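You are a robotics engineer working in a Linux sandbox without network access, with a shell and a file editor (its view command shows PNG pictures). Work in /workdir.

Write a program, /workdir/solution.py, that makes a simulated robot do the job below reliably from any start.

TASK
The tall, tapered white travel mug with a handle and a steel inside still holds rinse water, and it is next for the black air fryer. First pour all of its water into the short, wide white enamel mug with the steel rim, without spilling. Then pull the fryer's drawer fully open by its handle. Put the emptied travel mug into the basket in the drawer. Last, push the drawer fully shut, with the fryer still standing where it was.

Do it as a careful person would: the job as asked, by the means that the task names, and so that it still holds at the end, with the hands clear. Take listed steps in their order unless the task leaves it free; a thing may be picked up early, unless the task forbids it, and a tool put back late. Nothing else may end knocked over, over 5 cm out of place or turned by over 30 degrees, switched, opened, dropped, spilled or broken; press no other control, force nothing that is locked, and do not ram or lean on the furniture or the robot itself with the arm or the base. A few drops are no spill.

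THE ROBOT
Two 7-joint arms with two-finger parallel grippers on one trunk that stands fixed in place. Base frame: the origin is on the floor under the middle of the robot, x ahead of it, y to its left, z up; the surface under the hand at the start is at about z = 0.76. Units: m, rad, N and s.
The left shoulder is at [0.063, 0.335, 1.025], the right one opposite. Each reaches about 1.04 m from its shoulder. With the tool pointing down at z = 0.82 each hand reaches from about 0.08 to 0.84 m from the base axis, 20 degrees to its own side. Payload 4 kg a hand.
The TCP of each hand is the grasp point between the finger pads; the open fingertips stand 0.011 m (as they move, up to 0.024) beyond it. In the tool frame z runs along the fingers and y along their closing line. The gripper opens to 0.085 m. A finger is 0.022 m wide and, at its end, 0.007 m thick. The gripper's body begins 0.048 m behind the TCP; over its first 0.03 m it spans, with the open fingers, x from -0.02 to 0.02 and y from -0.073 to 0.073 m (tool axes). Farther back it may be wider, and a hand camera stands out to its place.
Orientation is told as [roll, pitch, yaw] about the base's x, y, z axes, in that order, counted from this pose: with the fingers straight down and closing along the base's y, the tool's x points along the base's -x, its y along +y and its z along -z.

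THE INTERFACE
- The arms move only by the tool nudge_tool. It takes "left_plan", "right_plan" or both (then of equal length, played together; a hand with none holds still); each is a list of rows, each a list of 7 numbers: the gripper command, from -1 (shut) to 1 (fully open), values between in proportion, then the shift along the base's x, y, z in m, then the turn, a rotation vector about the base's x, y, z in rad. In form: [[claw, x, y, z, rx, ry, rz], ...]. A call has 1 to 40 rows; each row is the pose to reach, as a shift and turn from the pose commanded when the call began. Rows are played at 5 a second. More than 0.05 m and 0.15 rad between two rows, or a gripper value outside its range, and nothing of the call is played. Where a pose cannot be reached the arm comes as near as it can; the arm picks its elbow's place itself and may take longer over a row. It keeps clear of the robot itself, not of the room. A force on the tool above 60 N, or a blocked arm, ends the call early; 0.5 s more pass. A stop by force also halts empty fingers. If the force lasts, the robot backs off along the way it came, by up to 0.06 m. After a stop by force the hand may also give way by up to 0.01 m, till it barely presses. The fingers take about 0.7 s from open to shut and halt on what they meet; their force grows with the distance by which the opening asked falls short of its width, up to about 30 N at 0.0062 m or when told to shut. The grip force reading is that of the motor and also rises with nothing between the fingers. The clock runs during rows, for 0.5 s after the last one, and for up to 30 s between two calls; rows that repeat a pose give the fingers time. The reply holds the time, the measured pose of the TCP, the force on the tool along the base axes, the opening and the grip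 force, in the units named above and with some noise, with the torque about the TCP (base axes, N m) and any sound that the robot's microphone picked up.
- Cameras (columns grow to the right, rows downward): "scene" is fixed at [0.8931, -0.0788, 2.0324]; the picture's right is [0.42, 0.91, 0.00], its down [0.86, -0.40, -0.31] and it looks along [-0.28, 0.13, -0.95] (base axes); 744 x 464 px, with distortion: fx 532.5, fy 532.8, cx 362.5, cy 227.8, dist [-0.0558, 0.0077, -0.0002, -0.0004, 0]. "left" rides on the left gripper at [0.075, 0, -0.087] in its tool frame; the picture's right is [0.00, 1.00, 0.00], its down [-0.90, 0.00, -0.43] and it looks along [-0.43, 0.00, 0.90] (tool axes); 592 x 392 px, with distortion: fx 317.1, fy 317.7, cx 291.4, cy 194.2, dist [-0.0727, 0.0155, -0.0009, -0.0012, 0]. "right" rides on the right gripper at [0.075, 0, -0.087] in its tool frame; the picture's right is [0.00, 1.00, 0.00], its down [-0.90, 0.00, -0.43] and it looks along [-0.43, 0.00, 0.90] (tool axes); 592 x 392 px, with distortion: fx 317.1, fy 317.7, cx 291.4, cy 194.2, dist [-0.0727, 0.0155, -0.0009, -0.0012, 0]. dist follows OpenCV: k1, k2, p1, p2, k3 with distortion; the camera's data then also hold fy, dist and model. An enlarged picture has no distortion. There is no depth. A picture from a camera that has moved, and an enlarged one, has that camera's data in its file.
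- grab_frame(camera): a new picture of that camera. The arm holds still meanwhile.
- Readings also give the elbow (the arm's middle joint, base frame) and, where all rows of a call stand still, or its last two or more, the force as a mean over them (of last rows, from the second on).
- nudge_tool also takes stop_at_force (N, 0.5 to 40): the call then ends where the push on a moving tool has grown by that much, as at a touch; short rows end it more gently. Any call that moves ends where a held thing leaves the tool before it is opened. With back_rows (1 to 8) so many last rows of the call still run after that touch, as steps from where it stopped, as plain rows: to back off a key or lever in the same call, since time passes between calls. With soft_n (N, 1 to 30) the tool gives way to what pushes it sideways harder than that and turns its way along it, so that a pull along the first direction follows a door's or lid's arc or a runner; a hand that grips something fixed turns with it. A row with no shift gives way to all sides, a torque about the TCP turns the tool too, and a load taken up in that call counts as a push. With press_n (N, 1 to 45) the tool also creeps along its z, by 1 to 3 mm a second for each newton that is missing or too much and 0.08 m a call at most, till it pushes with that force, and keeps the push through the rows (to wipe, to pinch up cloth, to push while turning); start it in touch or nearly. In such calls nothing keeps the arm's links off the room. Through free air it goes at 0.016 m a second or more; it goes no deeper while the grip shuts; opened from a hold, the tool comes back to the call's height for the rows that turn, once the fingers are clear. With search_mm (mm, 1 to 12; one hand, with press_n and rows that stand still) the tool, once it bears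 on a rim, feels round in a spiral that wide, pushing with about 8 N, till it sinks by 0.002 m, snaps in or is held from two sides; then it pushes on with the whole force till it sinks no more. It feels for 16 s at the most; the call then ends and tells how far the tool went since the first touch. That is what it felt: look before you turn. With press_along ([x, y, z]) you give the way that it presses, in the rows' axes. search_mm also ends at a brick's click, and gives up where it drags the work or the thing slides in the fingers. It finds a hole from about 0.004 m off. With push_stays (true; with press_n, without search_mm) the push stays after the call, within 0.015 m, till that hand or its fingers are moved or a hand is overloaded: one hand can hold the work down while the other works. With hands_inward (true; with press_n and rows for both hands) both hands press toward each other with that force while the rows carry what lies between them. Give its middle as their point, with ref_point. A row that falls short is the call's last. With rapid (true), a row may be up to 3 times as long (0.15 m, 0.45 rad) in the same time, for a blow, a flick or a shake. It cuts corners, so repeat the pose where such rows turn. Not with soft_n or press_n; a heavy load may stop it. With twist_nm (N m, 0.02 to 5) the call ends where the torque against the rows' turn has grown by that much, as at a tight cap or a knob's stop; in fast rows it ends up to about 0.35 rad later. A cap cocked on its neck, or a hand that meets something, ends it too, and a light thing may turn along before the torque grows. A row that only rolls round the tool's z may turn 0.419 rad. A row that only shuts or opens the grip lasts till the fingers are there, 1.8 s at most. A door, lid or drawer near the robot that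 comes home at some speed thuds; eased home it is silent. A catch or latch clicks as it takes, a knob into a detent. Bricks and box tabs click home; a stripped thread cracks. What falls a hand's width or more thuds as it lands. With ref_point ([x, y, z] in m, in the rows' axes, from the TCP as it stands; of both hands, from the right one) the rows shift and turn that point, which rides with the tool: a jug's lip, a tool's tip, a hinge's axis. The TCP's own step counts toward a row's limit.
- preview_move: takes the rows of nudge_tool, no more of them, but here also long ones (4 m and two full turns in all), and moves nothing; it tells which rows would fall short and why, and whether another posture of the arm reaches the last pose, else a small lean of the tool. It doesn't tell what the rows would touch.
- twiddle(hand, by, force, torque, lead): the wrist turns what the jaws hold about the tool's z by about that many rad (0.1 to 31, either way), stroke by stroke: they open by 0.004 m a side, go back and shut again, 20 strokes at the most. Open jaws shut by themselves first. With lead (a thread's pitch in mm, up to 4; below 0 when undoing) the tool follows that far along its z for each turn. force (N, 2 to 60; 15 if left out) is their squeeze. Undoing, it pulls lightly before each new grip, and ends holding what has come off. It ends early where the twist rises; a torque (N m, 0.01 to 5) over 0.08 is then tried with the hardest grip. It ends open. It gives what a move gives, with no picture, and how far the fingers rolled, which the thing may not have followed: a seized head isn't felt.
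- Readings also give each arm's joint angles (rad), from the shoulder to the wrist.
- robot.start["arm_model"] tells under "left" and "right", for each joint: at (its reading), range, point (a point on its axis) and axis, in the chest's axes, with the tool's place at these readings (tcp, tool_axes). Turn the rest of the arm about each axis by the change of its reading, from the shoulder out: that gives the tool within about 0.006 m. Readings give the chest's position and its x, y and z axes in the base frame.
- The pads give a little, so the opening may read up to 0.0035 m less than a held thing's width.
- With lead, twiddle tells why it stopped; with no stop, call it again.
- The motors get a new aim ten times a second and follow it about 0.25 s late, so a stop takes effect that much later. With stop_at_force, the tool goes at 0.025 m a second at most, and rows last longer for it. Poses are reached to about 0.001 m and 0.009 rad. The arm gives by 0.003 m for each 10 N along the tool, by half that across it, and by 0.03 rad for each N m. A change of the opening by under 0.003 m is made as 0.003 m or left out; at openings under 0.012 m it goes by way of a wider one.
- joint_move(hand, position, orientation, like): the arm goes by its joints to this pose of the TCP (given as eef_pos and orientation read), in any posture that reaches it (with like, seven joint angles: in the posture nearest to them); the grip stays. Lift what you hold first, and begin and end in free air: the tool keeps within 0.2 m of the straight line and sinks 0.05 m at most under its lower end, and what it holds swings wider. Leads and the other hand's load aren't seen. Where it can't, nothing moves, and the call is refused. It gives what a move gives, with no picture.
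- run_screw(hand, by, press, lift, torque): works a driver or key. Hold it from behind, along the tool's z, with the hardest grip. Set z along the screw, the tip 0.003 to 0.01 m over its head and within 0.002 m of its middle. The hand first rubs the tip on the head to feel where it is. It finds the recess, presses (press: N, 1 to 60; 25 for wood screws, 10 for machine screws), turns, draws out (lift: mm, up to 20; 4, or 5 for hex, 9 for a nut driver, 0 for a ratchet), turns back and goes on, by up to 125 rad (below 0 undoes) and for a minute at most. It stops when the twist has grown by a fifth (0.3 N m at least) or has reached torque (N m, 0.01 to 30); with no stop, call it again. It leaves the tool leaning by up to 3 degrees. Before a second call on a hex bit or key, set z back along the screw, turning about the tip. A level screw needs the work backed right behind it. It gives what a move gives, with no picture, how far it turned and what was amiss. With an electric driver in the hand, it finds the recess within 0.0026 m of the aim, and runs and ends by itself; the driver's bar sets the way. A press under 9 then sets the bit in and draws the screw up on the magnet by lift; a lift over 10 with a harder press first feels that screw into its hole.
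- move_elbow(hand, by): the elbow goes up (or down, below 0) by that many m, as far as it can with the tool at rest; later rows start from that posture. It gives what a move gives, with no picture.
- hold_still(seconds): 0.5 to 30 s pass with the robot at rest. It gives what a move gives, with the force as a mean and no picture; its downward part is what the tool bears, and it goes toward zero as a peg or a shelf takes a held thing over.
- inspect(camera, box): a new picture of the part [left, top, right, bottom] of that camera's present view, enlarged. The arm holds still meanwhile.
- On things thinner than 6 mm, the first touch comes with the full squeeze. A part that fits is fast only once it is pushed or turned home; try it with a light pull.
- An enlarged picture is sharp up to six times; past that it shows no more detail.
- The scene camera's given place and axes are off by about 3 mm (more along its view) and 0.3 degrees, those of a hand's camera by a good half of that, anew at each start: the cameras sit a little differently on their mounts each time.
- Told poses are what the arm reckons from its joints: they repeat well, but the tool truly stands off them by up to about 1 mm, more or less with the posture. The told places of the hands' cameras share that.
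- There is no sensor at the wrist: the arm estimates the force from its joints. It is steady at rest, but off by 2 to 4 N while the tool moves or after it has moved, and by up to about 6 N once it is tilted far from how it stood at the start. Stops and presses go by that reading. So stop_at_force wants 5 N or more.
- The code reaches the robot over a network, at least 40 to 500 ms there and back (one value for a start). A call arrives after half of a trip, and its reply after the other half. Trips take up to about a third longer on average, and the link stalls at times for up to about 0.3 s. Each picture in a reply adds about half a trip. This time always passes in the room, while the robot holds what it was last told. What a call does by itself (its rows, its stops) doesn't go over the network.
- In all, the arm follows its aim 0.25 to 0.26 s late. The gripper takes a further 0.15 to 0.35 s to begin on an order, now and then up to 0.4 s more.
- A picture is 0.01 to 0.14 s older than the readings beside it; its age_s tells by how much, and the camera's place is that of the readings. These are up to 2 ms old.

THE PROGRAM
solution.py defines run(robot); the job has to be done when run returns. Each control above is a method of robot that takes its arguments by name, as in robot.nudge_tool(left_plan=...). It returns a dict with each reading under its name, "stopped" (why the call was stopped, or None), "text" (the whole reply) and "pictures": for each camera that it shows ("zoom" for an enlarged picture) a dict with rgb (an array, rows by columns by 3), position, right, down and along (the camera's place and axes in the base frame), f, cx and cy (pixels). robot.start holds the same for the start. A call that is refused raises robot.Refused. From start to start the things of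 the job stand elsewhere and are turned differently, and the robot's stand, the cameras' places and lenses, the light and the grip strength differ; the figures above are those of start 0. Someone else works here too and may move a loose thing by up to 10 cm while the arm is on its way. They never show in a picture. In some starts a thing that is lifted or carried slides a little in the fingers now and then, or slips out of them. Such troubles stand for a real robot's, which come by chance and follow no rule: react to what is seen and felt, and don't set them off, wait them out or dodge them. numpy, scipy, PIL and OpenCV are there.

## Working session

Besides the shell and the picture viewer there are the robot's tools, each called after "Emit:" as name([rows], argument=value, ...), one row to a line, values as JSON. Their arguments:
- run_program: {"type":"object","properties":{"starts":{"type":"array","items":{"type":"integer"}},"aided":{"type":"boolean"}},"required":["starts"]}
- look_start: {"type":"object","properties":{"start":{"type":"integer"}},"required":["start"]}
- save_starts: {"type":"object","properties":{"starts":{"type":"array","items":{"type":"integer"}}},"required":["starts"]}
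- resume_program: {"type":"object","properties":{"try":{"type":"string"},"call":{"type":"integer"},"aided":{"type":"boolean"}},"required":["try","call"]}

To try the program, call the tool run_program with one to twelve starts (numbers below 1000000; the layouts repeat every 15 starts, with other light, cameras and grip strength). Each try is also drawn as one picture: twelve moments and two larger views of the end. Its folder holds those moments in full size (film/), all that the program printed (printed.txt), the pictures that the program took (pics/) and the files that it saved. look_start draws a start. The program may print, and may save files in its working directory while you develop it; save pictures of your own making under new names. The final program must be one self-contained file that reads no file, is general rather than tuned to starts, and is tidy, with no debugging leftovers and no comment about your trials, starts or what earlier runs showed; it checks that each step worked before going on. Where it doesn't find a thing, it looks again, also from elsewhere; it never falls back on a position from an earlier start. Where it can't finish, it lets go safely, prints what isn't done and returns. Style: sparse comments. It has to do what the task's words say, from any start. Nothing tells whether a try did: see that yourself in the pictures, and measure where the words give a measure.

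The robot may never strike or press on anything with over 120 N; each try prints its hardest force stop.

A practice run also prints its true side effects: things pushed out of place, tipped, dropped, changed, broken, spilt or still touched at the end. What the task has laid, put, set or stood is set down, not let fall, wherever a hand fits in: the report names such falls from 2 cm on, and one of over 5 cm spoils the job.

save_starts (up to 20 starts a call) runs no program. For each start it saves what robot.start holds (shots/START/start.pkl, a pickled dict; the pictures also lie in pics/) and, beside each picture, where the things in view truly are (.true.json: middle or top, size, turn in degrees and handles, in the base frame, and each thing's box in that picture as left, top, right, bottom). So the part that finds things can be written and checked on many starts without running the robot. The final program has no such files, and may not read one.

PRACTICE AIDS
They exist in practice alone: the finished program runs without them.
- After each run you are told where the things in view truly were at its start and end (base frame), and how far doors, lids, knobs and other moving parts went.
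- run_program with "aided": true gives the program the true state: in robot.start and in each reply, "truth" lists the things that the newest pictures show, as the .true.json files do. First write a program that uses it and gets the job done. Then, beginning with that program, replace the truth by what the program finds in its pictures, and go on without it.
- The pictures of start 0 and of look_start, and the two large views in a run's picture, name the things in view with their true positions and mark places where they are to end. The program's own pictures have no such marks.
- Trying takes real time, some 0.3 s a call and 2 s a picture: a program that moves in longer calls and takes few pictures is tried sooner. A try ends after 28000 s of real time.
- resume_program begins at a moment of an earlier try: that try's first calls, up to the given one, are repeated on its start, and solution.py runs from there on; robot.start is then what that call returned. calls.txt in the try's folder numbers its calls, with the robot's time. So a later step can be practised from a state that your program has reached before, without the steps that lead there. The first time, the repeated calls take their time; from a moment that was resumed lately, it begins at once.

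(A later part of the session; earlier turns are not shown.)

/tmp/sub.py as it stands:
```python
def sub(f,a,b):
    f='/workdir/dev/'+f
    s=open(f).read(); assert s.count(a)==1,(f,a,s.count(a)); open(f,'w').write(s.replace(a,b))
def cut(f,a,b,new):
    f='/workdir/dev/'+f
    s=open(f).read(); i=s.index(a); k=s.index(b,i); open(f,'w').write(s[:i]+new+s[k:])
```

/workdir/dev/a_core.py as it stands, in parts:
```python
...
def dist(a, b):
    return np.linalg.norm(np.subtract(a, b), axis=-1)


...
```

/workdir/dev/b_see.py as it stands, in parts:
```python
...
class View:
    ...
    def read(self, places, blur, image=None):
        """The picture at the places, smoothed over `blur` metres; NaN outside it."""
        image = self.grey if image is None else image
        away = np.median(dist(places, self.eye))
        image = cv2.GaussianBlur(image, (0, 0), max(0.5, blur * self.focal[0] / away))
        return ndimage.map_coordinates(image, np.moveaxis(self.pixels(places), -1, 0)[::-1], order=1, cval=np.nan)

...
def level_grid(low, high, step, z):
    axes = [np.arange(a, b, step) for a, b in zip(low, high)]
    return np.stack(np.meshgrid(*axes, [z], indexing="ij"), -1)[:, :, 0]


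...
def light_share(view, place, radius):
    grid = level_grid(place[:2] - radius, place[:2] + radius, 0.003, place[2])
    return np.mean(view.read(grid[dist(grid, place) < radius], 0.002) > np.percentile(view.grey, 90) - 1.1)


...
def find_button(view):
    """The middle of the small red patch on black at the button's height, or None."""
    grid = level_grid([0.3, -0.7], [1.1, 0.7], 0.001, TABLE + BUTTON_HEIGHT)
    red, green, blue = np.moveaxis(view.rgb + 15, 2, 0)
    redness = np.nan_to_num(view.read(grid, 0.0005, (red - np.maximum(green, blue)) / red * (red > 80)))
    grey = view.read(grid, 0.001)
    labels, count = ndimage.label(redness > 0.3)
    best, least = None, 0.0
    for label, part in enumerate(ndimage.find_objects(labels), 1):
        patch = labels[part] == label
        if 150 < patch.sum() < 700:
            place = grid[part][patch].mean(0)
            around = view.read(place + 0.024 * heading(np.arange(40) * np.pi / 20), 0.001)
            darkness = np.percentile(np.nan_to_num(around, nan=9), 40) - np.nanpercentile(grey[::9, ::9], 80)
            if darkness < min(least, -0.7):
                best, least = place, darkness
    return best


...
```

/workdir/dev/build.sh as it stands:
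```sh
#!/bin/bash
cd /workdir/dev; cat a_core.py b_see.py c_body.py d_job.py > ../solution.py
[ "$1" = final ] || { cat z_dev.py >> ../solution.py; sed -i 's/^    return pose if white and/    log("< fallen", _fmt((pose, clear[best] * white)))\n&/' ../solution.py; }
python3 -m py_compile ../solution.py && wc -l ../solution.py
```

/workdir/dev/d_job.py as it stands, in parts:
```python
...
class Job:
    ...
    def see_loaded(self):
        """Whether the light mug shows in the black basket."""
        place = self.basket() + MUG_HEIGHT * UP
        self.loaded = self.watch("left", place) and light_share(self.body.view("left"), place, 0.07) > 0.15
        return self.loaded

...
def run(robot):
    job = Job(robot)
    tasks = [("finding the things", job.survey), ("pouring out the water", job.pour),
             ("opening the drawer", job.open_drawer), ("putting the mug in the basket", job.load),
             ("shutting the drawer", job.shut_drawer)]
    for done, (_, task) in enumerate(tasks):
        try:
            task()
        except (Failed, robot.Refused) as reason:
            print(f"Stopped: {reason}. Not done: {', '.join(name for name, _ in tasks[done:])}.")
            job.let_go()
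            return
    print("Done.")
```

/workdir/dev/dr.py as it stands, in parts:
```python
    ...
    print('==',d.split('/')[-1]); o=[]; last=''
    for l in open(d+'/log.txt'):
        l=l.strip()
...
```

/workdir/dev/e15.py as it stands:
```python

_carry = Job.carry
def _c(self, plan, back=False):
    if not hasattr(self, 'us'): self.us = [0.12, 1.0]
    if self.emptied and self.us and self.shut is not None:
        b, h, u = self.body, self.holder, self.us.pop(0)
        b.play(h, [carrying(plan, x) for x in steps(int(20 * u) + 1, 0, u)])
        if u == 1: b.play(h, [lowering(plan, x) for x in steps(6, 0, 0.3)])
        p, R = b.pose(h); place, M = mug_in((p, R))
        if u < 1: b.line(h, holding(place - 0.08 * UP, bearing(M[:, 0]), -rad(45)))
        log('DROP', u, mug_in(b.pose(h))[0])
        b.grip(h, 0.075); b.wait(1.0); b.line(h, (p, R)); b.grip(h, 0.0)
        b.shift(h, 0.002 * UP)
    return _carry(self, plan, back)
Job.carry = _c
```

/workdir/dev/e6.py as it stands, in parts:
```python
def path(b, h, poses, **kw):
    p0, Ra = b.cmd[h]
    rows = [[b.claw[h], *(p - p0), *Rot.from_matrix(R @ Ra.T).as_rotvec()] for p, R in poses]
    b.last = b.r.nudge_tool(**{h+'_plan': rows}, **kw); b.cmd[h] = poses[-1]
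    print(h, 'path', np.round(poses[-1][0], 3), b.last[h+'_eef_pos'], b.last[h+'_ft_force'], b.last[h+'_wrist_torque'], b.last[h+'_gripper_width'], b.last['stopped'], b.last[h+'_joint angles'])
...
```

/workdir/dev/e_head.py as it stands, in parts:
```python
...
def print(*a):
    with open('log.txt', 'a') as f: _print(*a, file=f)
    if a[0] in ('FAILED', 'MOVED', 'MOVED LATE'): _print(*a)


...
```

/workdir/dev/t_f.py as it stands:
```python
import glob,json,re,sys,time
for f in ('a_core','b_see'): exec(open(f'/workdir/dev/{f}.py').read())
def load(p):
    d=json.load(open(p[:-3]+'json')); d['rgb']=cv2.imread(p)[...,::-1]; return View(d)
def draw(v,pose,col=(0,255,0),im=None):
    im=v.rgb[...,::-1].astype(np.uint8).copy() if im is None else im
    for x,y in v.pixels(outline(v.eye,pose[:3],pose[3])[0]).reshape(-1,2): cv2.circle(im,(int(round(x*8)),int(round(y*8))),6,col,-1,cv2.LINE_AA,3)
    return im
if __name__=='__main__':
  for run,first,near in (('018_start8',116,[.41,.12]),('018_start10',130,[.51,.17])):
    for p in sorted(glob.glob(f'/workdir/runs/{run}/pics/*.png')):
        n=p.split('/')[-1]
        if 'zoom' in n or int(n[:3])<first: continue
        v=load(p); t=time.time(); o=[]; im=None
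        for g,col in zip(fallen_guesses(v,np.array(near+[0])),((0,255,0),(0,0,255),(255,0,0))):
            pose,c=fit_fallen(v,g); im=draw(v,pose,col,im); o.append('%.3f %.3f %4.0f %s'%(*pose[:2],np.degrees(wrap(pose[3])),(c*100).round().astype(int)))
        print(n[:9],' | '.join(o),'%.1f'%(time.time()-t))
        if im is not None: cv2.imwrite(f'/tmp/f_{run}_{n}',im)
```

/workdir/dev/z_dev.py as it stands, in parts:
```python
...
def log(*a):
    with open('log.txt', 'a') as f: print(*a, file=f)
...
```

View /tmp/s.png

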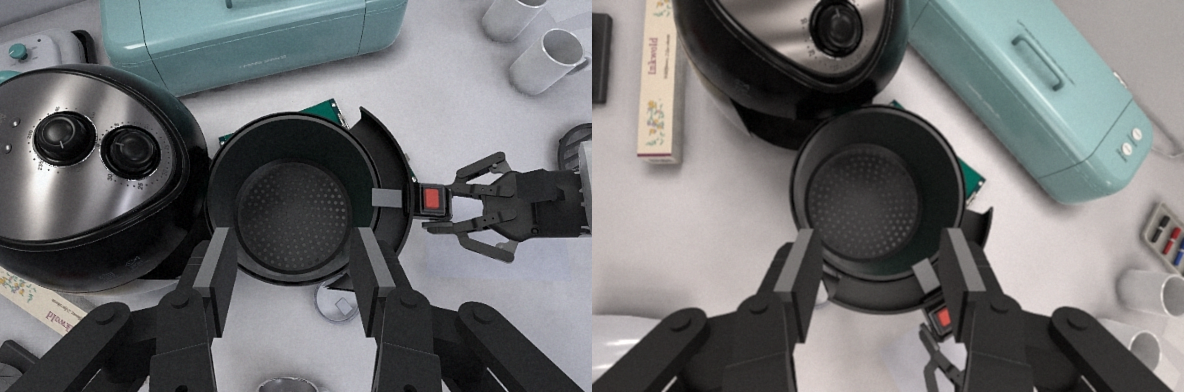

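```bash
cd /workdir/runs; grep -h '< light' 030*/log.txt; cat > /tmp/t.py <<'E'
exec(open('/workdir/dev/t_f.py').read().split('if __name__')[0])
import os
def sh(v,place):
    grid = level_grid(place[:2] - .07, place[:2] + .07, 0.003, place[2])
    g=v.read(grid[dist(grid, place) < .07], 0.002)-np.percentile(v.grey, 90)
    return np.nanpercentile(g,[10,50,70,80,90,95]).round(2)
for d in sorted(glob.glob('/workdir/runs/0[23]*')):
    if not os.path.exists(d+'/log.txt'): continue
    L=open(d+'/log.txt').read()
    p=sorted(glob.glob(d+'/pics/*_left.png'),key=lambda p:int(p.split('/')[-1].split('_')[0]))[-1]
    if '030' in d: pl=np.array([.797,0,.932] if 'start4' in d else [.747,0,.932])
    elif '< set_in_basket True' not in L: continue
    else:
        m=re.findall(r'< fit \{place=\[(.*?)\]',L[:L.rindex('< set_in_basket True')])[-1]; pl=np.array(eval(m))
    print(d[-12:],sh(load(p),pl))
E
python3 /tmp/t.py
```

```text
< light 0.280 0.0s
< light 0.205 0.0s
/021_start10 [-1.48 -1.04 -0.45  0.08  0.09  0.09]
/021_start11 [-1.82 -1.32 -0.63 -0.53 -0.3  -0.17]
/021_start12 [nan nan nan nan nan nan]
/021_start13 [nan nan nan nan nan nan]
/021_start14 [-1.76 -1.33 -0.59 -0.49 -0.27 -0.16]
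s/021_start8 [nan nan nan nan nan nan]
/023_start11 [-1.81 -1.32 -0.62 -0.52 -0.3  -0.18]
s/023_start8 [-1.73 -1.38 -0.61 -0.5  -0.38 -0.29]
s/023_start9 [-1.8  -1.33 -0.59 -0.48 -0.27 -0.17]
s/024_start0 [-1.68 -1.27 -0.59 -0.48 -0.38 -0.3 ]
s/024_start7 [-1.79 -1.38 -0.62 -0.52 -0.31 -0.19]
s/025_start7 [-1.78 -1.37 -0.61 -0.49 -0.3  -0.17]
/026_start14 [-1.77 -1.33 -0.57 -0.47 -0.26 -0.15]
/027_start13 [-1.77 -1.33 -0.59 -0.48 -0.27 -0.16]
s/027_start2 [-1.8  -1.34 -0.59 -0.48 -0.26 -0.16]
/030_start10 [-1.79 -1.37 -1.19 -1.1  -1.01 -0.98]
s/030_start4 [-1.81 -1.39 -1.22 -1.14 -1.05 -1.02]
numpy/lib/_nanfunctions_impl.py:1406: RuntimeWarning: All-NaN slice encountered
  return _nanquantile_unchecked(
```

```bash
cd /workdir/dev; sed -i 's/np.percentile(view.grey, 90) - 1.1)/np.percentile(view.grey, 90) - 0.8)/' b_see.py; sed -i 's/place, 0.07) > 0.15/place, 0.07) > 0.18/' d_job.py; grep -n 'light_share' -A2 b_see.py d_job.py | head -12; ./build.sh; cat e15.py >> ../solution.py
```

```text
b_see.py:93:def light_share(view, place, radius):
b_see.py-94-    grid = level_grid(place[:2] - radius, place[:2] + radius, 0.003, place[2])
b_see.py-95-    return np.mean(view.read(grid[dist(grid, place) < radius], 0.002) > np.percentile(view.grey, 90) - 0.8)
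--
d_job.py:122:        self.loaded = self.watch("left", place) and light_share(self.body.view("left"), place, 0.07) > 0.18
d_job.py-123-        return self.loaded
d_job.py-124-
1392 ../solution.py
```

Emit:
run_program(starts=[4,10], aided=true)

```text
start 4: the program ran to its end; ended at 346 s after 194 calls; force stops 0; side effects: none; picture: runs/031_start4/film.png
truly, at the start (base frame, m): travel mug middle [0.344, 0.013, 0.822], turned 84.0 degrees; enamel mug middle [0.367, -0.15, 0.799], turned -167.0 degrees; air fryer drawer middle [0.853, 0.156, 0.864], slid to 0.0 (shut 0.0, open 0.235)
truly, at the end (base frame, m): travel mug middle [0.856, 0.184, 0.87], turned 151.0 degrees; enamel mug middle [0.367, -0.15, 0.799], turned -167.0 degrees; air fryer drawer middle [0.853, 0.156, 0.864], slid to 0.0002 (shut 0.0, open 0.235); air fryer timer dial middle [0.847, 0.141, 1.045], turned to 0.0 degrees (shut 0.0, open 300.0); air fryer temperature dial middle [0.869, 0.189, 1.066], turned to 0.0 degrees (shut 0.0, open 240.0); button guard middle [0.82, 0.079, 0.956], slid to 0.0 (shut 0.0, open 0.022); basket release button middle [0.821, 0.081, 0.95], slid to -0.0 (shut 0.0, open 0.005); basket catch middle [0.84, 0.126, 0.941], slid to -0.0 (shut 0.0, open 0.012); green silicone wrap middle [0.816, -0.101, 0.762], its own corners [[0.88, -0.201, 0.766], [0.864, 0.008, 0.766], [0.752, -0.001, 0.766], [0.769, -0.21, 0.766]], 100% lying open; green silicone wrap hasp middle [0.807, 0.009, 0.774], turned to 128.0 degrees (shut 0.0, open -80.0); green silicone wrap hook bar middle [0.825, -0.216, 0.764], turned 95.0 degrees; tumbler lid middle [0.642, -0.012, 0.768], turned -70.0 degrees; green silicone wrap latch bar middle [0.807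, 0.011, 0.764], turned 95.0 degrees; heat tape piece middle [0.889, -0.18, 0.76], turned -42.0 degrees; teal silicone wrap hasp middle [0.923, -0.137, 0.775], turned to 124.0 degrees (shut 0.0, open -80.0); teal silicone wrap latch bar middle [0.923, -0.138, 0.765], turned -89.0 degrees
truly, parts that move: air fryer drawer slides from 0 (shut) to 235 (open) mm: 0 at the start, 0 to 235 on the way, 0.2 at the end; air fryer timer dial turns from 0 (shut) to 300 (open) degrees: 0 at the start, 0 to 0 on the way, 0 at the end; button guard slides from 0 (shut) to 22 (open) mm: 0 at the start, 0 to 0 on the way, 0 at the end; basket release button slides from 0 (shut) to 5 (open) mm: -0 at the start, -0 to -0 on the way, -0 at the end; air fryer temperature dial turns from 0 (shut) to 240 (open) degrees: 0 at the start, 0 to 0 on the way, 0 at the end; green silicone wrap hasp turns from 0 (shut) to -80 (open) degrees: 128 at the start, 128 to 128 on the way, 128 at the end; tape drum turns from 0 (shut) to 360 (open) degrees: -0 at the start, -0 to -0 on the way, -0 at the end; plotter hood turns from 0 (shut) to 105 (open) degrees: -0 at the start, -0 to -0 on the way, -0 at the end
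Done.

start 10: the program ran to its end; ended at 229 s after 125 calls; force stops 0; side effects: none; picture: runs/031_start10/film.png
truly, at the start (base frame, m): travel mug middle [0.519, 0.166, 0.822], turned -63.0 degrees; enamel mug middle [0.272, -0.133, 0.799], turned 170.0 degrees; air fryer drawer middle [0.803, 0.156, 0.864], slid to 0.0 (shut 0.0, open 0.235)
truly, at the end (base frame, m): travel mug middle [0.833, 0.228, 0.87], turned 137.0 degrees; enamel mug middle [0.272, -0.133, 0.799], turned 170.0 degrees; air fryer drawer middle [0.803, 0.156, 0.864], slid to 0.0 (shut 0.0, open 0.235); button guard middle [0.77, 0.079, 0.956], slid to 0.0 (shut 0.0, open 0.022); basket release button middle [0.77, 0.081, 0.95], slid to -0.0 (shut 0.0, open 0.005); green silicone wrap middle [0.766, -0.101, 0.762], its own corners [[0.83, -0.201, 0.766], [0.814, 0.008, 0.766], [0.702, -0.001, 0.766], [0.719, -0.21, 0.766]], 100% lying open; basket catch middle [0.79, 0.126, 0.941], slid to -0.0 (shut 0.0, open 0.012); air fryer timer dial middle [0.797, 0.141, 1.045], turned to 0.0 degrees (shut 0.0, open 300.0); green silicone wrap hasp middle [0.757, 0.009, 0.774], turned to 128.0 degrees (shut 0.0, open -80.0); green silicone wrap hook bar middle [0.775, -0.216, 0.764], turned 95.0 degrees; tumbler lid middle [0.592, -0.012, 0.768], turned -70.0 degrees; green silicone wrap latch bar middle [0.757, 0.011, 0.764], turned 95.0 degrees; heat tape piece middle [0.839, -0.18, 0.76], turned -42.0 degrees; teal silicone wrap hasp middle [0.873, -0.137, 0.775], turned to 124.0 degrees (shut 0.0, open -80.0); teal silicone wrap latch bar middle [0.873, -0.138, 0.765], turned -89.0 degrees; teal silicone wrap middle [0.871, -0.027, 0.763], its own corners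 [[0.809, 0.076, 0.766], [0.813, -0.132, 0.768], [0.932, -0.129, 0.766], [0.928, 0.078, 0.766]], 100% lying open
truly, parts that move: air fryer drawer slides from 0 (shut) to 235 (open) mm: 0 at the start, 0 to 235 on the way, 0 at the end; air fryer temperature dial turns from 0 (shut) to 240 (open) degrees: 0 at the start, 0 to 0 on the way, 0 at the end; air fryer timer dial turns from 0 (shut) to 300 (open) degrees: 0 at the start, 0 to 0 on the way, 0 at the end; button guard slides from 0 (shut) to 22 (open) mm: 0 at the start, 0 to 0 on the way, 0 at the end; basket release button slides from 0 (shut) to 5 (open) mm: -0 at the start, -0 to -0 on the way, -0 at the end; green silicone wrap hasp turns from 0 (shut) to -80 (open) degrees: 128 at the start, 128 to 128 on the way, 128 at the end; tape drum turns from 0 (shut) to 360 (open) degrees: -0 at the start, -0 to -0 on the way, -0 at the end; teal silicone wrap hasp turns from 0 (shut) to -80 (open) degrees: 124 at the start, 124 to 124 on the way, 124 at the end
Done.
```

```bash
cd /workdir/dev; python3 dr.py 031; grep -h '< light' ../runs/031*/log.txt
```

```text
== 031_start10
w w [0.31 -0.21 0.958 t37] [0.31 -0.18 0.984 t1] open_drawer put_down #53:the force on the tool  [0.42 0.15 0.884 t0] #75:the force on the tool  
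DROP 0.12 [0.75 0.00 1.096 t22] set_in_basket #109:the force on the tool  w [0.75 0.00 0.932 t0] shut_drawer w
== 031_start4
w [0.34 -0.01 0.900 t1] [0.34 -0.01 0.985 t1] w [0.37 -0.20 0.986 t1] [0.38 -0.22 0.958 t37] [0.37 -0.20 0.986 t1] open_drawer put_down w #51:the force on the tool  [0.46 0.18 0.884 t0] #73:the force on the tool  [0.46 0.18 0.896 t3] [0.46 0.18 0.983 t2] 
DROP 0.12 w [0.47 0.11 0.854 t82] w f91/40/86/77 stand_up shut_drawer {r0.84 rev0} {r0.76 rev0} clasp left f77/55/72/75 True(0.0745) #134:the force on the tool  [0.44 0.33 0.884 t0] open_drawer #152:the force on the tool  [0.44 0.33 0.900 t1] [0.44 0.33 0.985 t1] 
DROP 1.00 w [0.78 -0.04 0.932 t0] shut_drawer
< light 0.456 0.0s
< light 0.000 0.0s
< light 0.318 0.0s
```

```bash
cd /workdir/dev; ./build.sh final; cd ..; python3 -m pyflakes solution.py 2>&1 | head; awk 'length>120{print FILENAME": "FNR": "length}' solution.py; python3 - <<'E'
import ast,re
s=open('solution.py').read(); t=ast.parse(s)
names=set()
for n in ast.walk(t):
    if isinstance(n,(ast.FunctionDef,ast.ClassDef)): names.add(n.name)
    if isinstance(n,ast.Name) and isinstance(n.ctx,ast.Store): names.add(n.id)
    if isinstance(n,ast.Attribute) and isinstance(n.ctx,ast.Store): names.add(n.attr)
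for n in sorted(names):
    if len(re.findall(r'\b'+n+r'\b',s))<2: print('unused',n)
for f in ast.walk(t):
    if isinstance(f,ast.FunctionDef):
        st={n.id for n in ast.walk(f) if isinstance(n,ast.Name) and isinstance(n.ctx,ast.Store)}|{a.arg for a in f.args.args}
        ld={n.id for n in ast.walk(f) if isinstance(n,ast.Name) and isinstance(n.ctx,ast.Load)}
        if st-ld-{'_','self'}: print(f.name,st-ld)
E
```

```text
1328 ../solution.py
python3.13: No module named pyflakes
unused __getitem__
unused __setitem__
unused run
find_button {'count'}
```

```bash
cd /workdir/dev; cat > /tmp/ed.py <<'E'
exec(open('/tmp/sub.py').read())
sub('b_see.py',"    labels, count = ndimage.label(redness > 0.3)","    labels, _ = ndimage.label(redness > 0.3)")
sub('d_job.py',"        except (Failed, robot.Refused) as reason:","        except Exception as reason:")
E
python3 /tmp/ed.py; ./build.sh; cat sm.py
```

```text
1392 ../solution.py
import sys,glob,re,numpy as np
for d in sorted(glob.glob('/workdir/runs/%s_start*'%sys.argv[1]),key=lambda s:int(s.split('start')[1])):
    L=open(d+'/log.txt').read().split('\n'); T='\n'.join(L)
    tint=' '.join('%d'%round(1000*float(x)) for x in re.findall(r'< tint (\S+)',T))
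    takes=''.join(h[0].upper() for h in re.findall(r'> come_down (\w+)',T))+':'+''.join(x[0] for x in re.findall(r'< fetch (\w+)',T))
    hooks=[]; 
    for m in re.finditer(r'> hook.*?< hook',T,re.S): hooks.append('/'.join('%d'%round(1e4*float(w)) for w in re.findall(r' w (\S+)',m.group(0)) if float(w)<.025))
    tips=re.findall(r'> tip_out.*?< tip_out \w+',T,re.S)
    sh=[' '.join(s[:4] for c,s in re.findall(r'(place=\[[^\]]*0\.838\]) beyond=\S+ share=(\S+)',t))+' '+t.split()[-1][0] for t in tips]
    pl=re.findall(r'room=(\S+) cost=\S+ aim=(\S+) turns=\S+ tilt=\S+ spin=(\S+) lip=(\S+) drift=(\S+)',T)
    od=re.search(r'> open_drawer.*',T,re.S); F=0
    if od: F=max([np.linalg.norm(eval(f)) for f in re.findall(r'right \[.*?\] F (\[.*?\]) w 0.03',od.group(0))] or [0])
    print(d.split('start')[1],takes,'hook',hooks,'tint',tint,'cup',sh,'plan',[' '.join(p) for p in pl],'F%.0f'%F,'watch',T.count('> watch'),'ref',T.count('REFUSED'),'none',T.count('route none'),'short',T.count('out of reach'), [l for l in L if 'FAILED' in l][:2] or '')
```

Emit:
run_program(starts=[210,211,212,213,214,215,216,217])

```text
start 210: the program ran to its end; ended at 201 s after 103 calls; force stops 0; side effects: none; picture: runs/032_start210/film.png
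truly, at the start (base frame, m): travel mug middle [0.369, 0.175, 0.822], turned 158.0 degrees; enamel mug middle [0.341, -0.292, 0.799], turned -171.0 degrees; air fryer drawer middle [0.853, 0.206, 0.864], slid to 0.0 (shut 0.0, open 0.235)
truly, at the end (base frame, m): travel mug middle [0.88, 0.279, 0.87], turned 140.0 degrees; enamel mug middle [0.341, -0.292, 0.799], turned -171.0 degrees; air fryer drawer middle [0.853, 0.206, 0.864], slid to 0.0 (shut 0.0, open 0.235); button guard middle [0.82, 0.129, 0.956], slid to 0.0 (shut 0.0, open 0.022); basket release button middle [0.821, 0.131, 0.95], slid to -0.0 (shut 0.0, open 0.005); green silicone wrap middle [0.816, -0.051, 0.762], its own corners [[0.88, -0.151, 0.766], [0.864, 0.058, 0.766], [0.752, 0.049, 0.766], [0.769, -0.16, 0.766]], 100% lying open; basket catch middle [0.84, 0.176, 0.941], slid to -0.0 (shut 0.0, open 0.012); air fryer timer dial middle [0.847, 0.191, 1.045], turned to 0.0 degrees (shut 0.0, open 300.0); green silicone wrap hasp middle [0.807, 0.059, 0.774], turned to 128.0 degrees (shut 0.0, open -80.0); green silicone wrap hook bar middle [0.825, -0.166, 0.764], turned 95.0 degrees; tumbler lid middle [0.642, 0.038, 0.768], turned -70.0 degrees; green silicone wrap latch bar middle [0.807, 0.061, 0.764], turned 95.0 degrees; teal silicone wrap hasp middle [0.923, -0.087, 0.775], turned to 124.0 degrees (shut 0.0, open -80.0); teal silicone wrap latch bar middle [0.923, -0.088, 0.765], turned -89.0 degrees; teal silicone wrap middle [0.921, 0.023, 0.763], its own corners [[0.859, 0.126, 0.766], [0.863, -0.082, 0.768], [0.982, -0.079, 0.766], [0.978, 0.128, 0.766]], 100% lying open; air fryer temperature dial middle [0.869, 0.239, 1.066], turned to 0.0 degrees (shut 0.0, open 240.0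)
truly, parts that move: air fryer drawer slides from 0 (shut) to 235 (open) mm: 0 at the start, 0 to 235 on the way, 0 at the end; air fryer timer dial turns from 0 (shut) to 300 (open) degrees: 0 at the start, 0 to 0 on the way, 0 at the end; air fryer temperature dial turns from 0 (shut) to 240 (open) degrees: 0 at the start, 0 to 0 on the way, 0 at the end; button guard slides from 0 (shut) to 22 (open) mm: 0 at the start, 0 to 0 on the way, 0 at the end; basket release button slides from 0 (shut) to 5 (open) mm: -0 at the start, -0 to -0 on the way, -0 at the end; green silicone wrap hasp turns from 0 (shut) to -80 (open) degrees: 128 at the start, 128 to 128 on the way, 128 at the end; teal silicone wrap hasp turns from 0 (shut) to -80 (open) degrees: 124 at the start, 124 to 124 on the way, 124 at the end; basket catch slides from 0 (shut) to 12 (open) mm: -0 at the start, -0 to -0 on the way, -0 at the end
Done.

start 211: the program ran to its end; ended at 202 s after 114 calls; force stops 0; side effects: none; picture: runs/032_start211/film.png
truly, at the start (base frame, m): travel mug middle [0.319, 0.067, 0.822], turned -139.0 degrees; enamel mug middle [0.411, -0.096, 0.799], turned -7.0 degrees; air fryer drawer middle [0.803, 0.156, 0.864], slid to 0.0 (shut 0.0, open 0.235)
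truly, at the end (base frame, m): travel mug middle [0.833, 0.231, 0.87], turned 135.0 degrees; enamel mug middle [0.411, -0.096, 0.799], turned -7.0 degrees; air fryer drawer middle [0.803, 0.156, 0.864], slid to 0.0002 (shut 0.0, open 0.235); button guard middle [0.77, 0.079, 0.956], slid to 0.0 (shut 0.0, open 0.022); basket release button middle [0.77, 0.081, 0.95], slid to -0.0 (shut 0.0, open 0.005); green silicone wrap middle [0.766, -0.101, 0.762], its own corners [[0.83, -0.201, 0.766], [0.814, 0.008, 0.766], [0.702, -0.001, 0.766], [0.719, -0.21, 0.766]], 100% lying open; basket catch middle [0.79, 0.126, 0.941], slid to -0.0 (shut 0.0, open 0.012); air fryer timer dial middle [0.797, 0.141, 1.045], turned to 0.0 degrees (shut 0.0, open 300.0); tumbler lid middle [0.592, -0.012, 0.768], turned -70.0 degrees; green silicone wrap hasp middle [0.757, 0.009, 0.774], turned to 128.0 degrees (shut 0.0, open -80.0); green silicone wrap hook bar middle [0.775, -0.216, 0.764], turned 95.0 degrees; green silicone wrap latch bar middle [0.757, 0.011, 0.764], turned 95.0 degrees; heat tape piece middle [0.839, -0.18, 0.76], turned -42.0 degrees; teal silicone wrap hasp middle [0.873, -0.137, 0.775], turned to 124.0 degrees (shut 0.0, open -80.0); teal silicone wrap latch bar middle [0.873, -0.138, 0.765], turned -89.0 degrees; teal silicone wrap middle [0.871, -0.027, 0.763], its own corners [[0.809, 0.076, 0.766], [0.813, -0.132, 0.768], [0.932, -0.129, 0.766], [0.928, 0.078, 0.766]], 100% lying open
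truly, parts that move: air fryer drawer slides from 0 (shut) to 235 (open) mm: 0 at the start, 0 to 235 on the way, 0.2 at the end; air fryer timer dial turns from 0 (shut) to 300 (open) degrees: 0 at the start, 0 to 0 on the way, 0 at the end; button guard slides from 0 (shut) to 22 (open) mm: 0 at the start, 0 to 0 on the way, 0 at the end; basket release button slides from 0 (shut) to 5 (open) mm: -0 at the start, -0 to -0 on the way, -0 at the end; air fryer temperature dial turns from 0 (shut) to 240 (open) degrees: 0 at the start, 0 to 0 on the way, 0 at the end; tape drum turns from 0 (shut) to 360 (open) degrees: -0 at the start, -0 to -0 on the way, -0 at the end; green silicone wrap hasp turns from 0 (shut) to -80 (open) degrees: 128 at the start, 128 to 128 on the way, 128 at the end; teal silicone wrap hasp turns from 0 (shut) to -80 (open) degrees: 124 at the start, 124 to 124 on the way, 124 at the end
Done.

start 212: the program ran to its end; ended at 184 s after 99 calls; force stops 0; side effects: none; picture: runs/032_start212/film.png
truly, at the start (base frame, m): travel mug middle [0.292, 0.152, 0.822], turned 53.0 degrees; enamel mug middle [0.315, -0.137, 0.799], turned 66.0 degrees; air fryer drawer middle [0.803, 0.106, 0.864], slid to 0.0 (shut 0.0, open 0.235)
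truly, at the end (base frame, m): travel mug middle [0.833, 0.182, 0.87], turned 131.0 degrees; enamel mug middle [0.315, -0.137, 0.799], turned 66.0 degrees; air fryer drawer middle [0.803, 0.106, 0.864], slid to 0.0 (shut 0.0, open 0.235); button guard middle [0.77, 0.029, 0.956], slid to 0.0 (shut 0.0, open 0.022); basket release button middle [0.77, 0.031, 0.95], slid to -0.0 (shut 0.0, open 0.005); basket catch middle [0.79, 0.076, 0.941], slid to -0.0 (shut 0.0, open 0.012); air fryer timer dial middle [0.797, 0.091, 1.045], turned to 0.0 degrees (shut 0.0, open 300.0); green silicone wrap middle [0.766, -0.151, 0.762], its own corners [[0.83, -0.251, 0.766], [0.814, -0.042, 0.766], [0.702, -0.051, 0.766], [0.718, -0.26, 0.766]], 100% lying open; green silicone wrap hasp middle [0.757, -0.041, 0.774], turned to 128.0 degrees (shut 0.0, open -80.0); green silicone wrap hook bar middle [0.775, -0.266, 0.764], turned 95.0 degrees; tumbler lid middle [0.592, -0.062, 0.768], turned -70.0 degrees; green silicone wrap latch bar middle [0.757, -0.039, 0.764], turned 95.0 degrees; teal silicone wrap hasp middle [0.873, -0.187, 0.775], turned to 124.0 degrees (shut 0.0, open -80.0); heat tape piece middle [0.839, -0.23, 0.76], turned -42.0 degrees; teal silicone wrap latch bar middle [0.873, -0.188, 0.765], turned -89.0 degrees; air fryer temperature dial middle [0.819, 0.139, 1.066], turned to 0.0 degrees (shut 0.0, open 240.0)
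truly, parts that move: air fryer drawer slides from 0 (shut) to 235 (open) mm: 0 at the start, 0 to 235 on the way, 0 at the end; tape drum turns from 0 (shut) to 360 (open) degrees: -0 at the start, -0 to -0 on the way, -0 at the end; button guard slides from 0 (shut) to 22 (open) mm: 0 at the start, 0 to 0 on the way, 0 at the end; basket release button slides from 0 (shut) to 5 (open) mm: -0 at the start, -0 to -0 on the way, -0 at the end; air fryer timer dial turns from 0 (shut) to 300 (open) degrees: 0 at the start, 0 to 0 on the way, 0 at the end; green silicone wrap hasp turns from 0 (shut) to -80 (open) degrees: 128 at the start, 128 to 128 on the way, 128 at the end; air fryer temperature dial turns from 0 (shut) to 240 (open) degrees: 0 at the start, 0 to 0 on the way, 0 at the end; teal silicone wrap hasp turns from 0 (shut) to -80 (open) degrees: 124 at the start, 124 to 124 on the way, 124 at the end
Done.

start 213: the program ran to its end; ended at 234 s after 120 calls; force stops 0; side effects: none; picture: runs/032_start213/film.png
truly, at the start (base frame, m): travel mug middle [0.469, 0.184, 0.822], turned -92.0 degrees; enamel mug middle [0.243, -0.128, 0.799], turned 101.0 degrees; air fryer drawer middle [0.803, 0.156, 0.864], slid to 0.0 (shut 0.0, open 0.235)
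truly, at the end (base frame, m): travel mug middle [0.834, 0.227, 0.87], turned 135.0 degrees; enamel mug middle [0.243, -0.128, 0.799], turned 101.0 degrees; air fryer drawer middle [0.803, 0.156, 0.864], slid to 0.0 (shut 0.0, open 0.235); button guard middle [0.771, 0.079, 0.956], slid to 0.0 (shut 0.0, open 0.022); basket release button middle [0.771, 0.081, 0.95], slid to -0.0 (shut 0.0, open 0.005); basket catch middle [0.791, 0.126, 0.941], slid to -0.0 (shut 0.0, open 0.012); green silicone wrap middle [0.766, -0.101, 0.762], its own corners [[0.83, -0.201, 0.766], [0.814, 0.008, 0.766], [0.702, -0.001, 0.766], [0.719, -0.21, 0.766]], 100% lying open; air fryer timer dial middle [0.797, 0.141, 1.045], turned to 0.0 degrees (shut 0.0, open 300.0); green silicone wrap hasp middle [0.757, 0.009, 0.774], turned to 128.0 degrees (shut 0.0, open -80.0); tumbler lid middle [0.592, -0.012, 0.768], turned -70.0 degrees; green silicone wrap hook bar middle [0.775, -0.216, 0.764], turned 95.0 degrees; green silicone wrap latch bar middle [0.757, 0.011, 0.764], turned 95.0 degrees; teal silicone wrap hasp middle [0.873, -0.137, 0.775], turned to 124.0 degrees (shut 0.0, open -80.0); teal silicone wrap latch bar middle [0.873, -0.138, 0.765], turned -89.0 degrees; air fryer temperature dial middle [0.819, 0.189, 1.066], turned to 0.0 degrees (shut 0.0, open 240.0); teal silicone wrap middle [0.871, -0.027, 0.763], its own corners [[0.809, 0.076, 0.766], [0.813, -0.132, 0.768], [0.932, -0.129, 0.766], [0.928, 0.078, 0.766]], 100% lying open
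truly, parts that move: air fryer drawer slides from 0 (shut) to 235 (open) mm: 0 at the start, 0 to 235 on the way, 0 at the end; air fryer timer dial turns from 0 (shut) to 300 (open) degrees: 0 at the start, 0 to 0 on the way, 0 at the end; air fryer temperature dial turns from 0 (shut) to 240 (open) degrees: 0 at the start, 0 to 0 on the way, 0 at the end; button guard slides from 0 (shut) to 22 (open) mm: 0 at the start, 0 to 0 on the way, 0 at the end; basket release button slides from 0 (shut) to 5 (open) mm: -0 at the start, -0 to -0 on the way, -0 at the end; green silicone wrap hasp turns from 0 (shut) to -80 (open) degrees: 128 at the start, 128 to 128 on the way, 128 at the end; tape drum turns from 0 (shut) to 360 (open) degrees: -0 at the start, -0 to -0 on the way, -0 at the end; plotter draw button slides from 0 (shut) to 2 (open) mm: -0 at the start, -0 to -0 on the way, -0 at the end
Done.

start 214: the program ran to its end; ended at 213 s after 109 calls; force stops 0; side effects: none; picture: runs/032_start214/film.png
truly, at the start (base frame, m): travel mug middle [0.344, 0.013, 0.822], turned 84.0 degrees; enamel mug middle [0.367, -0.15, 0.799], turned -167.0 degrees; air fryer drawer middle [0.853, 0.156, 0.864], slid to 0.0 (shut 0.0, open 0.235)
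truly, at the end (base frame, m): travel mug middle [0.884, 0.231, 0.87], turned 158.0 degrees; enamel mug middle [0.367, -0.15, 0.799], turned -167.0 degrees; air fryer drawer middle [0.853, 0.156, 0.864], slid to 0.0 (shut 0.0, open 0.235); button guard middle [0.82, 0.08, 0.956], slid to 0.0 (shut 0.0, open 0.022); basket release button middle [0.821, 0.081, 0.95], slid to -0.0 (shut 0.0, open 0.005); basket catch middle [0.84, 0.126, 0.941], slid to -0.0 (shut 0.0, open 0.012); green silicone wrap middle [0.816, -0.101, 0.762], its own corners [[0.88, -0.201, 0.766], [0.864, 0.008, 0.766], [0.752, -0.001, 0.766], [0.769, -0.21, 0.766]], 100% lying open; air fryer timer dial middle [0.847, 0.141, 1.045], turned to 0.0 degrees (shut 0.0, open 300.0); green silicone wrap hasp middle [0.807, 0.009, 0.774], turned to 128.0 degrees (shut 0.0, open -80.0); green silicone wrap hook bar middle [0.825, -0.216, 0.764], turned 95.0 degrees; tumbler lid middle [0.642, -0.012, 0.768], turned -70.0 degrees; green silicone wrap latch bar middle [0.807, 0.011, 0.764], turned 95.0 degrees; teal silicone wrap hasp middle [0.923, -0.137, 0.775], turned to 124.0 degrees (shut 0.0, open -80.0); teal silicone wrap latch bar middle [0.923, -0.138, 0.765], turned -89.0 degrees; air fryer temperature dial middle [0.869, 0.189, 1.066], turned to 0.0 degrees (shut 0.0, open 240.0); teal silicone wrap middle [0.921, -0.027, 0.763], its own corners [[0.859, 0.076, 0.766], [0.863, -0.132, 0.768], [0.982, -0.129, 0.766], [0.978, 0.078, 0.766]], 100% lying open
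truly, parts that move: air fryer drawer slides from 0 (shut) to 235 (open) mm: 0 at the start, 0 to 235 on the way, 0 at the end; air fryer timer dial turns from 0 (shut) to 300 (open) degrees: 0 at the start, 0 to 0 on the way, 0 at the end; button guard slides from 0 (shut) to 22 (open) mm: 0 at the start, 0 to 0 on the way, 0 at the end; basket release button slides from 0 (shut) to 5 (open) mm: -0 at the start, -0 to -0 on the way, -0 at the end; air fryer temperature dial turns from 0 (shut) to 240 (open) degrees: 0 at the start, 0 to 0 on the way, 0 at the end; green silicone wrap hasp turns from 0 (shut) to -80 (open) degrees: 128 at the start, 128 to 128 on the way, 128 at the end; tape drum turns from 0 (shut) to 360 (open) degrees: -0 at the start, -0 to -0 on the way, -0 at the end; teal silicone wrap hasp turns from 0 (shut) to -80 (open) degrees: 124 at the start, 124 to 124 on the way, 124 at the end
Done.

start 215: the program ran to its end; ended at 195 s after 103 calls; force stops 0; side effects: none; picture: runs/032_start215/film.png
truly, at the start (base frame, m): travel mug middle [0.321, 0.002, 0.822], turned -85.0 degrees; enamel mug middle [0.415, -0.366, 0.799], turned -95.0 degrees; air fryer drawer middle [0.803, 0.156, 0.864], slid to 0.0 (shut 0.0, open 0.235)
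truly, at the end (base frame, m): travel mug middle [0.831, 0.227, 0.87], turned 134.0 degrees; enamel mug middle [0.415, -0.366, 0.799], turned -95.0 degrees; air fryer drawer middle [0.803, 0.156, 0.864], slid to 0.0 (shut 0.0, open 0.235); button guard middle [0.77, 0.08, 0.956], slid to 0.0 (shut 0.0, open 0.022); basket release button middle [0.77, 0.081, 0.95], slid to -0.0 (shut 0.0, open 0.005); green silicone wrap middle [0.766, -0.101, 0.762], its own corners [[0.83, -0.201, 0.766], [0.814, 0.008, 0.766], [0.702, -0.001, 0.766], [0.719, -0.21, 0.766]], 100% lying open; basket catch middle [0.79, 0.126, 0.941], slid to -0.0 (shut 0.0, open 0.012); air fryer timer dial middle [0.797, 0.141, 1.045], turned to 0.0 degrees (shut 0.0, open 300.0); green silicone wrap hasp middle [0.757, 0.009, 0.774], turned to 128.0 degrees (shut 0.0, open -80.0); tumbler lid middle [0.592, -0.012, 0.768], turned -70.0 degrees; green silicone wrap hook bar middle [0.775, -0.216, 0.764], turned 95.0 degrees; green silicone wrap latch bar middle [0.757, 0.011, 0.764], turned 95.0 degrees; teal silicone wrap hasp middle [0.873, -0.137, 0.775], turned to 124.0 degrees (shut 0.0, open -80.0); teal silicone wrap latch bar middle [0.873, -0.138, 0.765], turned -89.0 degrees; teal silicone wrap middle [0.871, -0.027, 0.763], its own corners [[0.809, 0.076, 0.766], [0.813, -0.132, 0.768], [0.932, -0.129, 0.766], [0.928, 0.078, 0.766]], 100% lying open; butcher paper sheet middle [0.59, -0.316, 0.76], its own corners [[0.572, -0.167, 0.76], [0.47, -0.407, 0.761], [0.608, -0.465, 0.761], [0.71, -0.226, 0.76]], 100% lying open
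truly, parts that move: air fryer drawer slides from 0 (shut) to 235 (open) mm: 0 at the start, 0 to 235 on the way, 0 at the end; button guard slides from 0 (shut) to 22 (open) mm: 0 at the start, 0 to 0 on the way, 0 at the end; basket release button slides from 0 (shut) to 5 (open) mm: -0 at the start, -0 to -0 on the way, -0 at the end; air fryer timer dial turns from 0 (shut) to 300 (open) degrees: 0 at the start, 0 to 0 on the way, 0 at the end; air fryer temperature dial turns from 0 (shut) to 240 (open) degrees: 0 at the start, 0 to 0 on the way, 0 at the end; green silicone wrap hasp turns from 0 (shut) to -80 (open) degrees: 128 at the start, 128 to 128 on the way, 128 at the end; teal silicone wrap hasp turns from 0 (shut) to -80 (open) degrees: 124 at the start, 124 to 124 on the way, 124 at the end; basket catch slides from 0 (shut) to 12 (open) mm: -0 at the start, -0 to -0 on the way, -0 at the end
Done.

start 216: the program ran to its end; ended at 217 s after 116 calls; force stops 0; side effects: none; picture: runs/032_start216/film.png
truly, at the start (base frame, m): travel mug middle [0.472, 0.116, 0.822], turned 129.0 degrees; enamel mug middle [0.294, -0.285, 0.799], turned 9.0 degrees; air fryer drawer middle [0.853, 0.206, 0.864], slid to 0.0 (shut 0.0, open 0.235)
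truly, at the end (base frame, m): travel mug middle [0.883, 0.28, 0.87], turned 140.0 degrees; enamel mug middle [0.294, -0.285, 0.799], turned 9.0 degrees; air fryer drawer middle [0.853, 0.206, 0.864], slid to 0.0001 (shut 0.0, open 0.235); button guard middle [0.82, 0.13, 0.956], slid to 0.0 (shut 0.0, open 0.022); basket release button middle [0.82, 0.131, 0.95], slid to -0.0 (shut 0.0, open 0.005); green silicone wrap middle [0.816, -0.051, 0.762], its own corners [[0.88, -0.151, 0.766], [0.864, 0.058, 0.766], [0.752, 0.049, 0.766], [0.769, -0.16, 0.766]], 100% lying open; basket catch middle [0.84, 0.176, 0.941], slid to -0.0 (shut 0.0, open 0.012); air fryer timer dial middle [0.847, 0.191, 1.045], turned to 0.0 degrees (shut 0.0, open 300.0); green silicone wrap hasp middle [0.807, 0.059, 0.774], turned to 128.0 degrees (shut 0.0, open -80.0); green silicone wrap hook bar middle [0.825, -0.166, 0.764], turned 95.0 degrees; tumbler lid middle [0.642, 0.038, 0.768], turned -70.0 degrees; green silicone wrap latch bar middle [0.807, 0.061, 0.764], turned 95.0 degrees; teal silicone wrap hasp middle [0.923, -0.087, 0.775], turned to 124.0 degrees (shut 0.0, open -80.0); heat tape piece middle [0.889, -0.13, 0.76], turned -42.0 degrees; teal silicone wrap latch bar middle [0.923, -0.088, 0.765], turned -89.0 degrees; teal silicone wrap middle [0.921, 0.023, 0.763], its own corners [[0.859, 0.126, 0.766], [0.863, -0.082, 0.768], [0.982, -0.079, 0.766], [0.978, 0.128, 0.766]], 100% lying open
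truly, parts that move: air fryer drawer slides from 0 (shut) to 235 (open) mm: 0 at the start, 0 to 235 on the way, 0.1 at the end; button guard slides from 0 (shut) to 22 (open) mm: 0 at the start, 0 to 0 on the way, 0 at the end; basket release button slides from 0 (shut) to 5 (open) mm: -0 at the start, -0 to -0 on the way, -0 at the end; air fryer timer dial turns from 0 (shut) to 300 (open) degrees: 0 at the start, 0 to 0 on the way, 0 at the end; air fryer temperature dial turns from 0 (shut) to 240 (open) degrees: 0 at the start, 0 to 0 on the way, 0 at the end; green silicone wrap hasp turns from 0 (shut) to -80 (open) degrees: 128 at the start, 128 to 128 on the way, 128 at the end; plotter hood turns from 0 (shut) to 105 (open) degrees: -0 at the start, -0 to -0 on the way, -0 at the end; teal silicone wrap hasp turns from 0 (shut) to -80 (open) degrees: 124 at the start, 124 to 124 on the way, 124 at the end
Done.

start 217: the program ran to its end; ended at 299 s after 172 calls; force stops 0; side effects: none; picture: runs/032_start217/film.png
truly, at the start (base frame, m): travel mug middle [0.349, -0.1, 0.822], turned -63.0 degrees; enamel mug middle [0.287, -0.355, 0.799], turned -162.0 degrees; air fryer drawer middle [0.803, 0.206, 0.864], slid to 0.0 (shut 0.0, open 0.235)
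truly, at the end (base frame, m): travel mug middle [0.326, 0.209, 0.792], turned -169.0 degrees; enamel mug middle [0.287, -0.355, 0.799], turned -162.0 degrees; air fryer drawer middle [0.708, -0.009, 0.864], slid to 0.235 (shut 0.0, open 0.235); air fryer basket top [0.739, 0.062, 0.807], turned -114.0 degrees; button guard middle [0.674, -0.085, 0.956], slid to 0.0 (shut 0.0, open 0.022); basket release button middle [0.675, -0.084, 0.95], slid to -0.0 (shut 0.0, open 0.005); basket catch middle [0.695, -0.039, 0.941], slid to -0.0 (shut 0.0, open 0.012); air fryer timer dial middle [0.797, 0.191, 1.045], turned to 0.0 degrees (shut 0.0, open 300.0); air fryer temperature dial middle [0.819, 0.239, 1.066], turned to 0.0 degrees (shut 0.0, open 240.0); butcher paper sheet middle [0.59, -0.266, 0.76], its own corners [[0.572, -0.117, 0.76], [0.47, -0.357, 0.761], [0.608, -0.415, 0.761], [0.71, -0.176, 0.76]], 100% lying open; green silicone wrap hook bar middle [0.775, -0.166, 0.764], turned 95.0 degrees; green silicone wrap middle [0.766, -0.051, 0.762], its own corners [[0.83, -0.151, 0.766], [0.814, 0.058, 0.766], [0.702, 0.049, 0.766], [0.719, -0.16, 0.766]], 100% lying open; air fryer middle [0.836, 0.28, 0.912], turned -114.0 degrees; heat tape piece middle [0.839, -0.13, 0.76], turned -42.0 degrees; fryer basket middle [0.739, 0.062, 0.866], turned -114.0 degrees; tumbler lid middle [0.592, 0.038, 0.768], turned -70.0 degrees
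truly, parts that move: air fryer drawer slides from 0 (shut) to 235 (open) mm: 0 at the start, 0 to 235 on the way, 235 at the end; air fryer timer dial turns from 0 (shut) to 300 (open) degrees: 0 at the start, 0 to 0 on the way, 0 at the end; air fryer temperature dial turns from 0 (shut) to 240 (open) degrees: 0 at the start, 0 to 0 on the way, 0 at the end; button guard slides from 0 (shut) to 22 (open) mm: 0 at the start, 0 to 0 on the way, 0 at the end; basket release button slides from 0 (shut) to 5 (open) mm: -0 at the start, -0 to -0 on the way, -0 at the end; green silicone wrap hasp turns from 0 (shut) to -80 (open) degrees: 128 at the start, 128 to 128 on the way, 128 at the end; tape drum turns from 0 (shut) to 360 (open) degrees: -0 at the start, -0 to -0 on the way, -0 at the end; teal silicone wrap hasp turns from 0 (shut) to -80 (open) degrees: 124 at the start, 124 to 124 on the way, 124 at the end
Stopped: the travel mug was not found. Not done: putting the mug in the basket, shutting the drawer.
```

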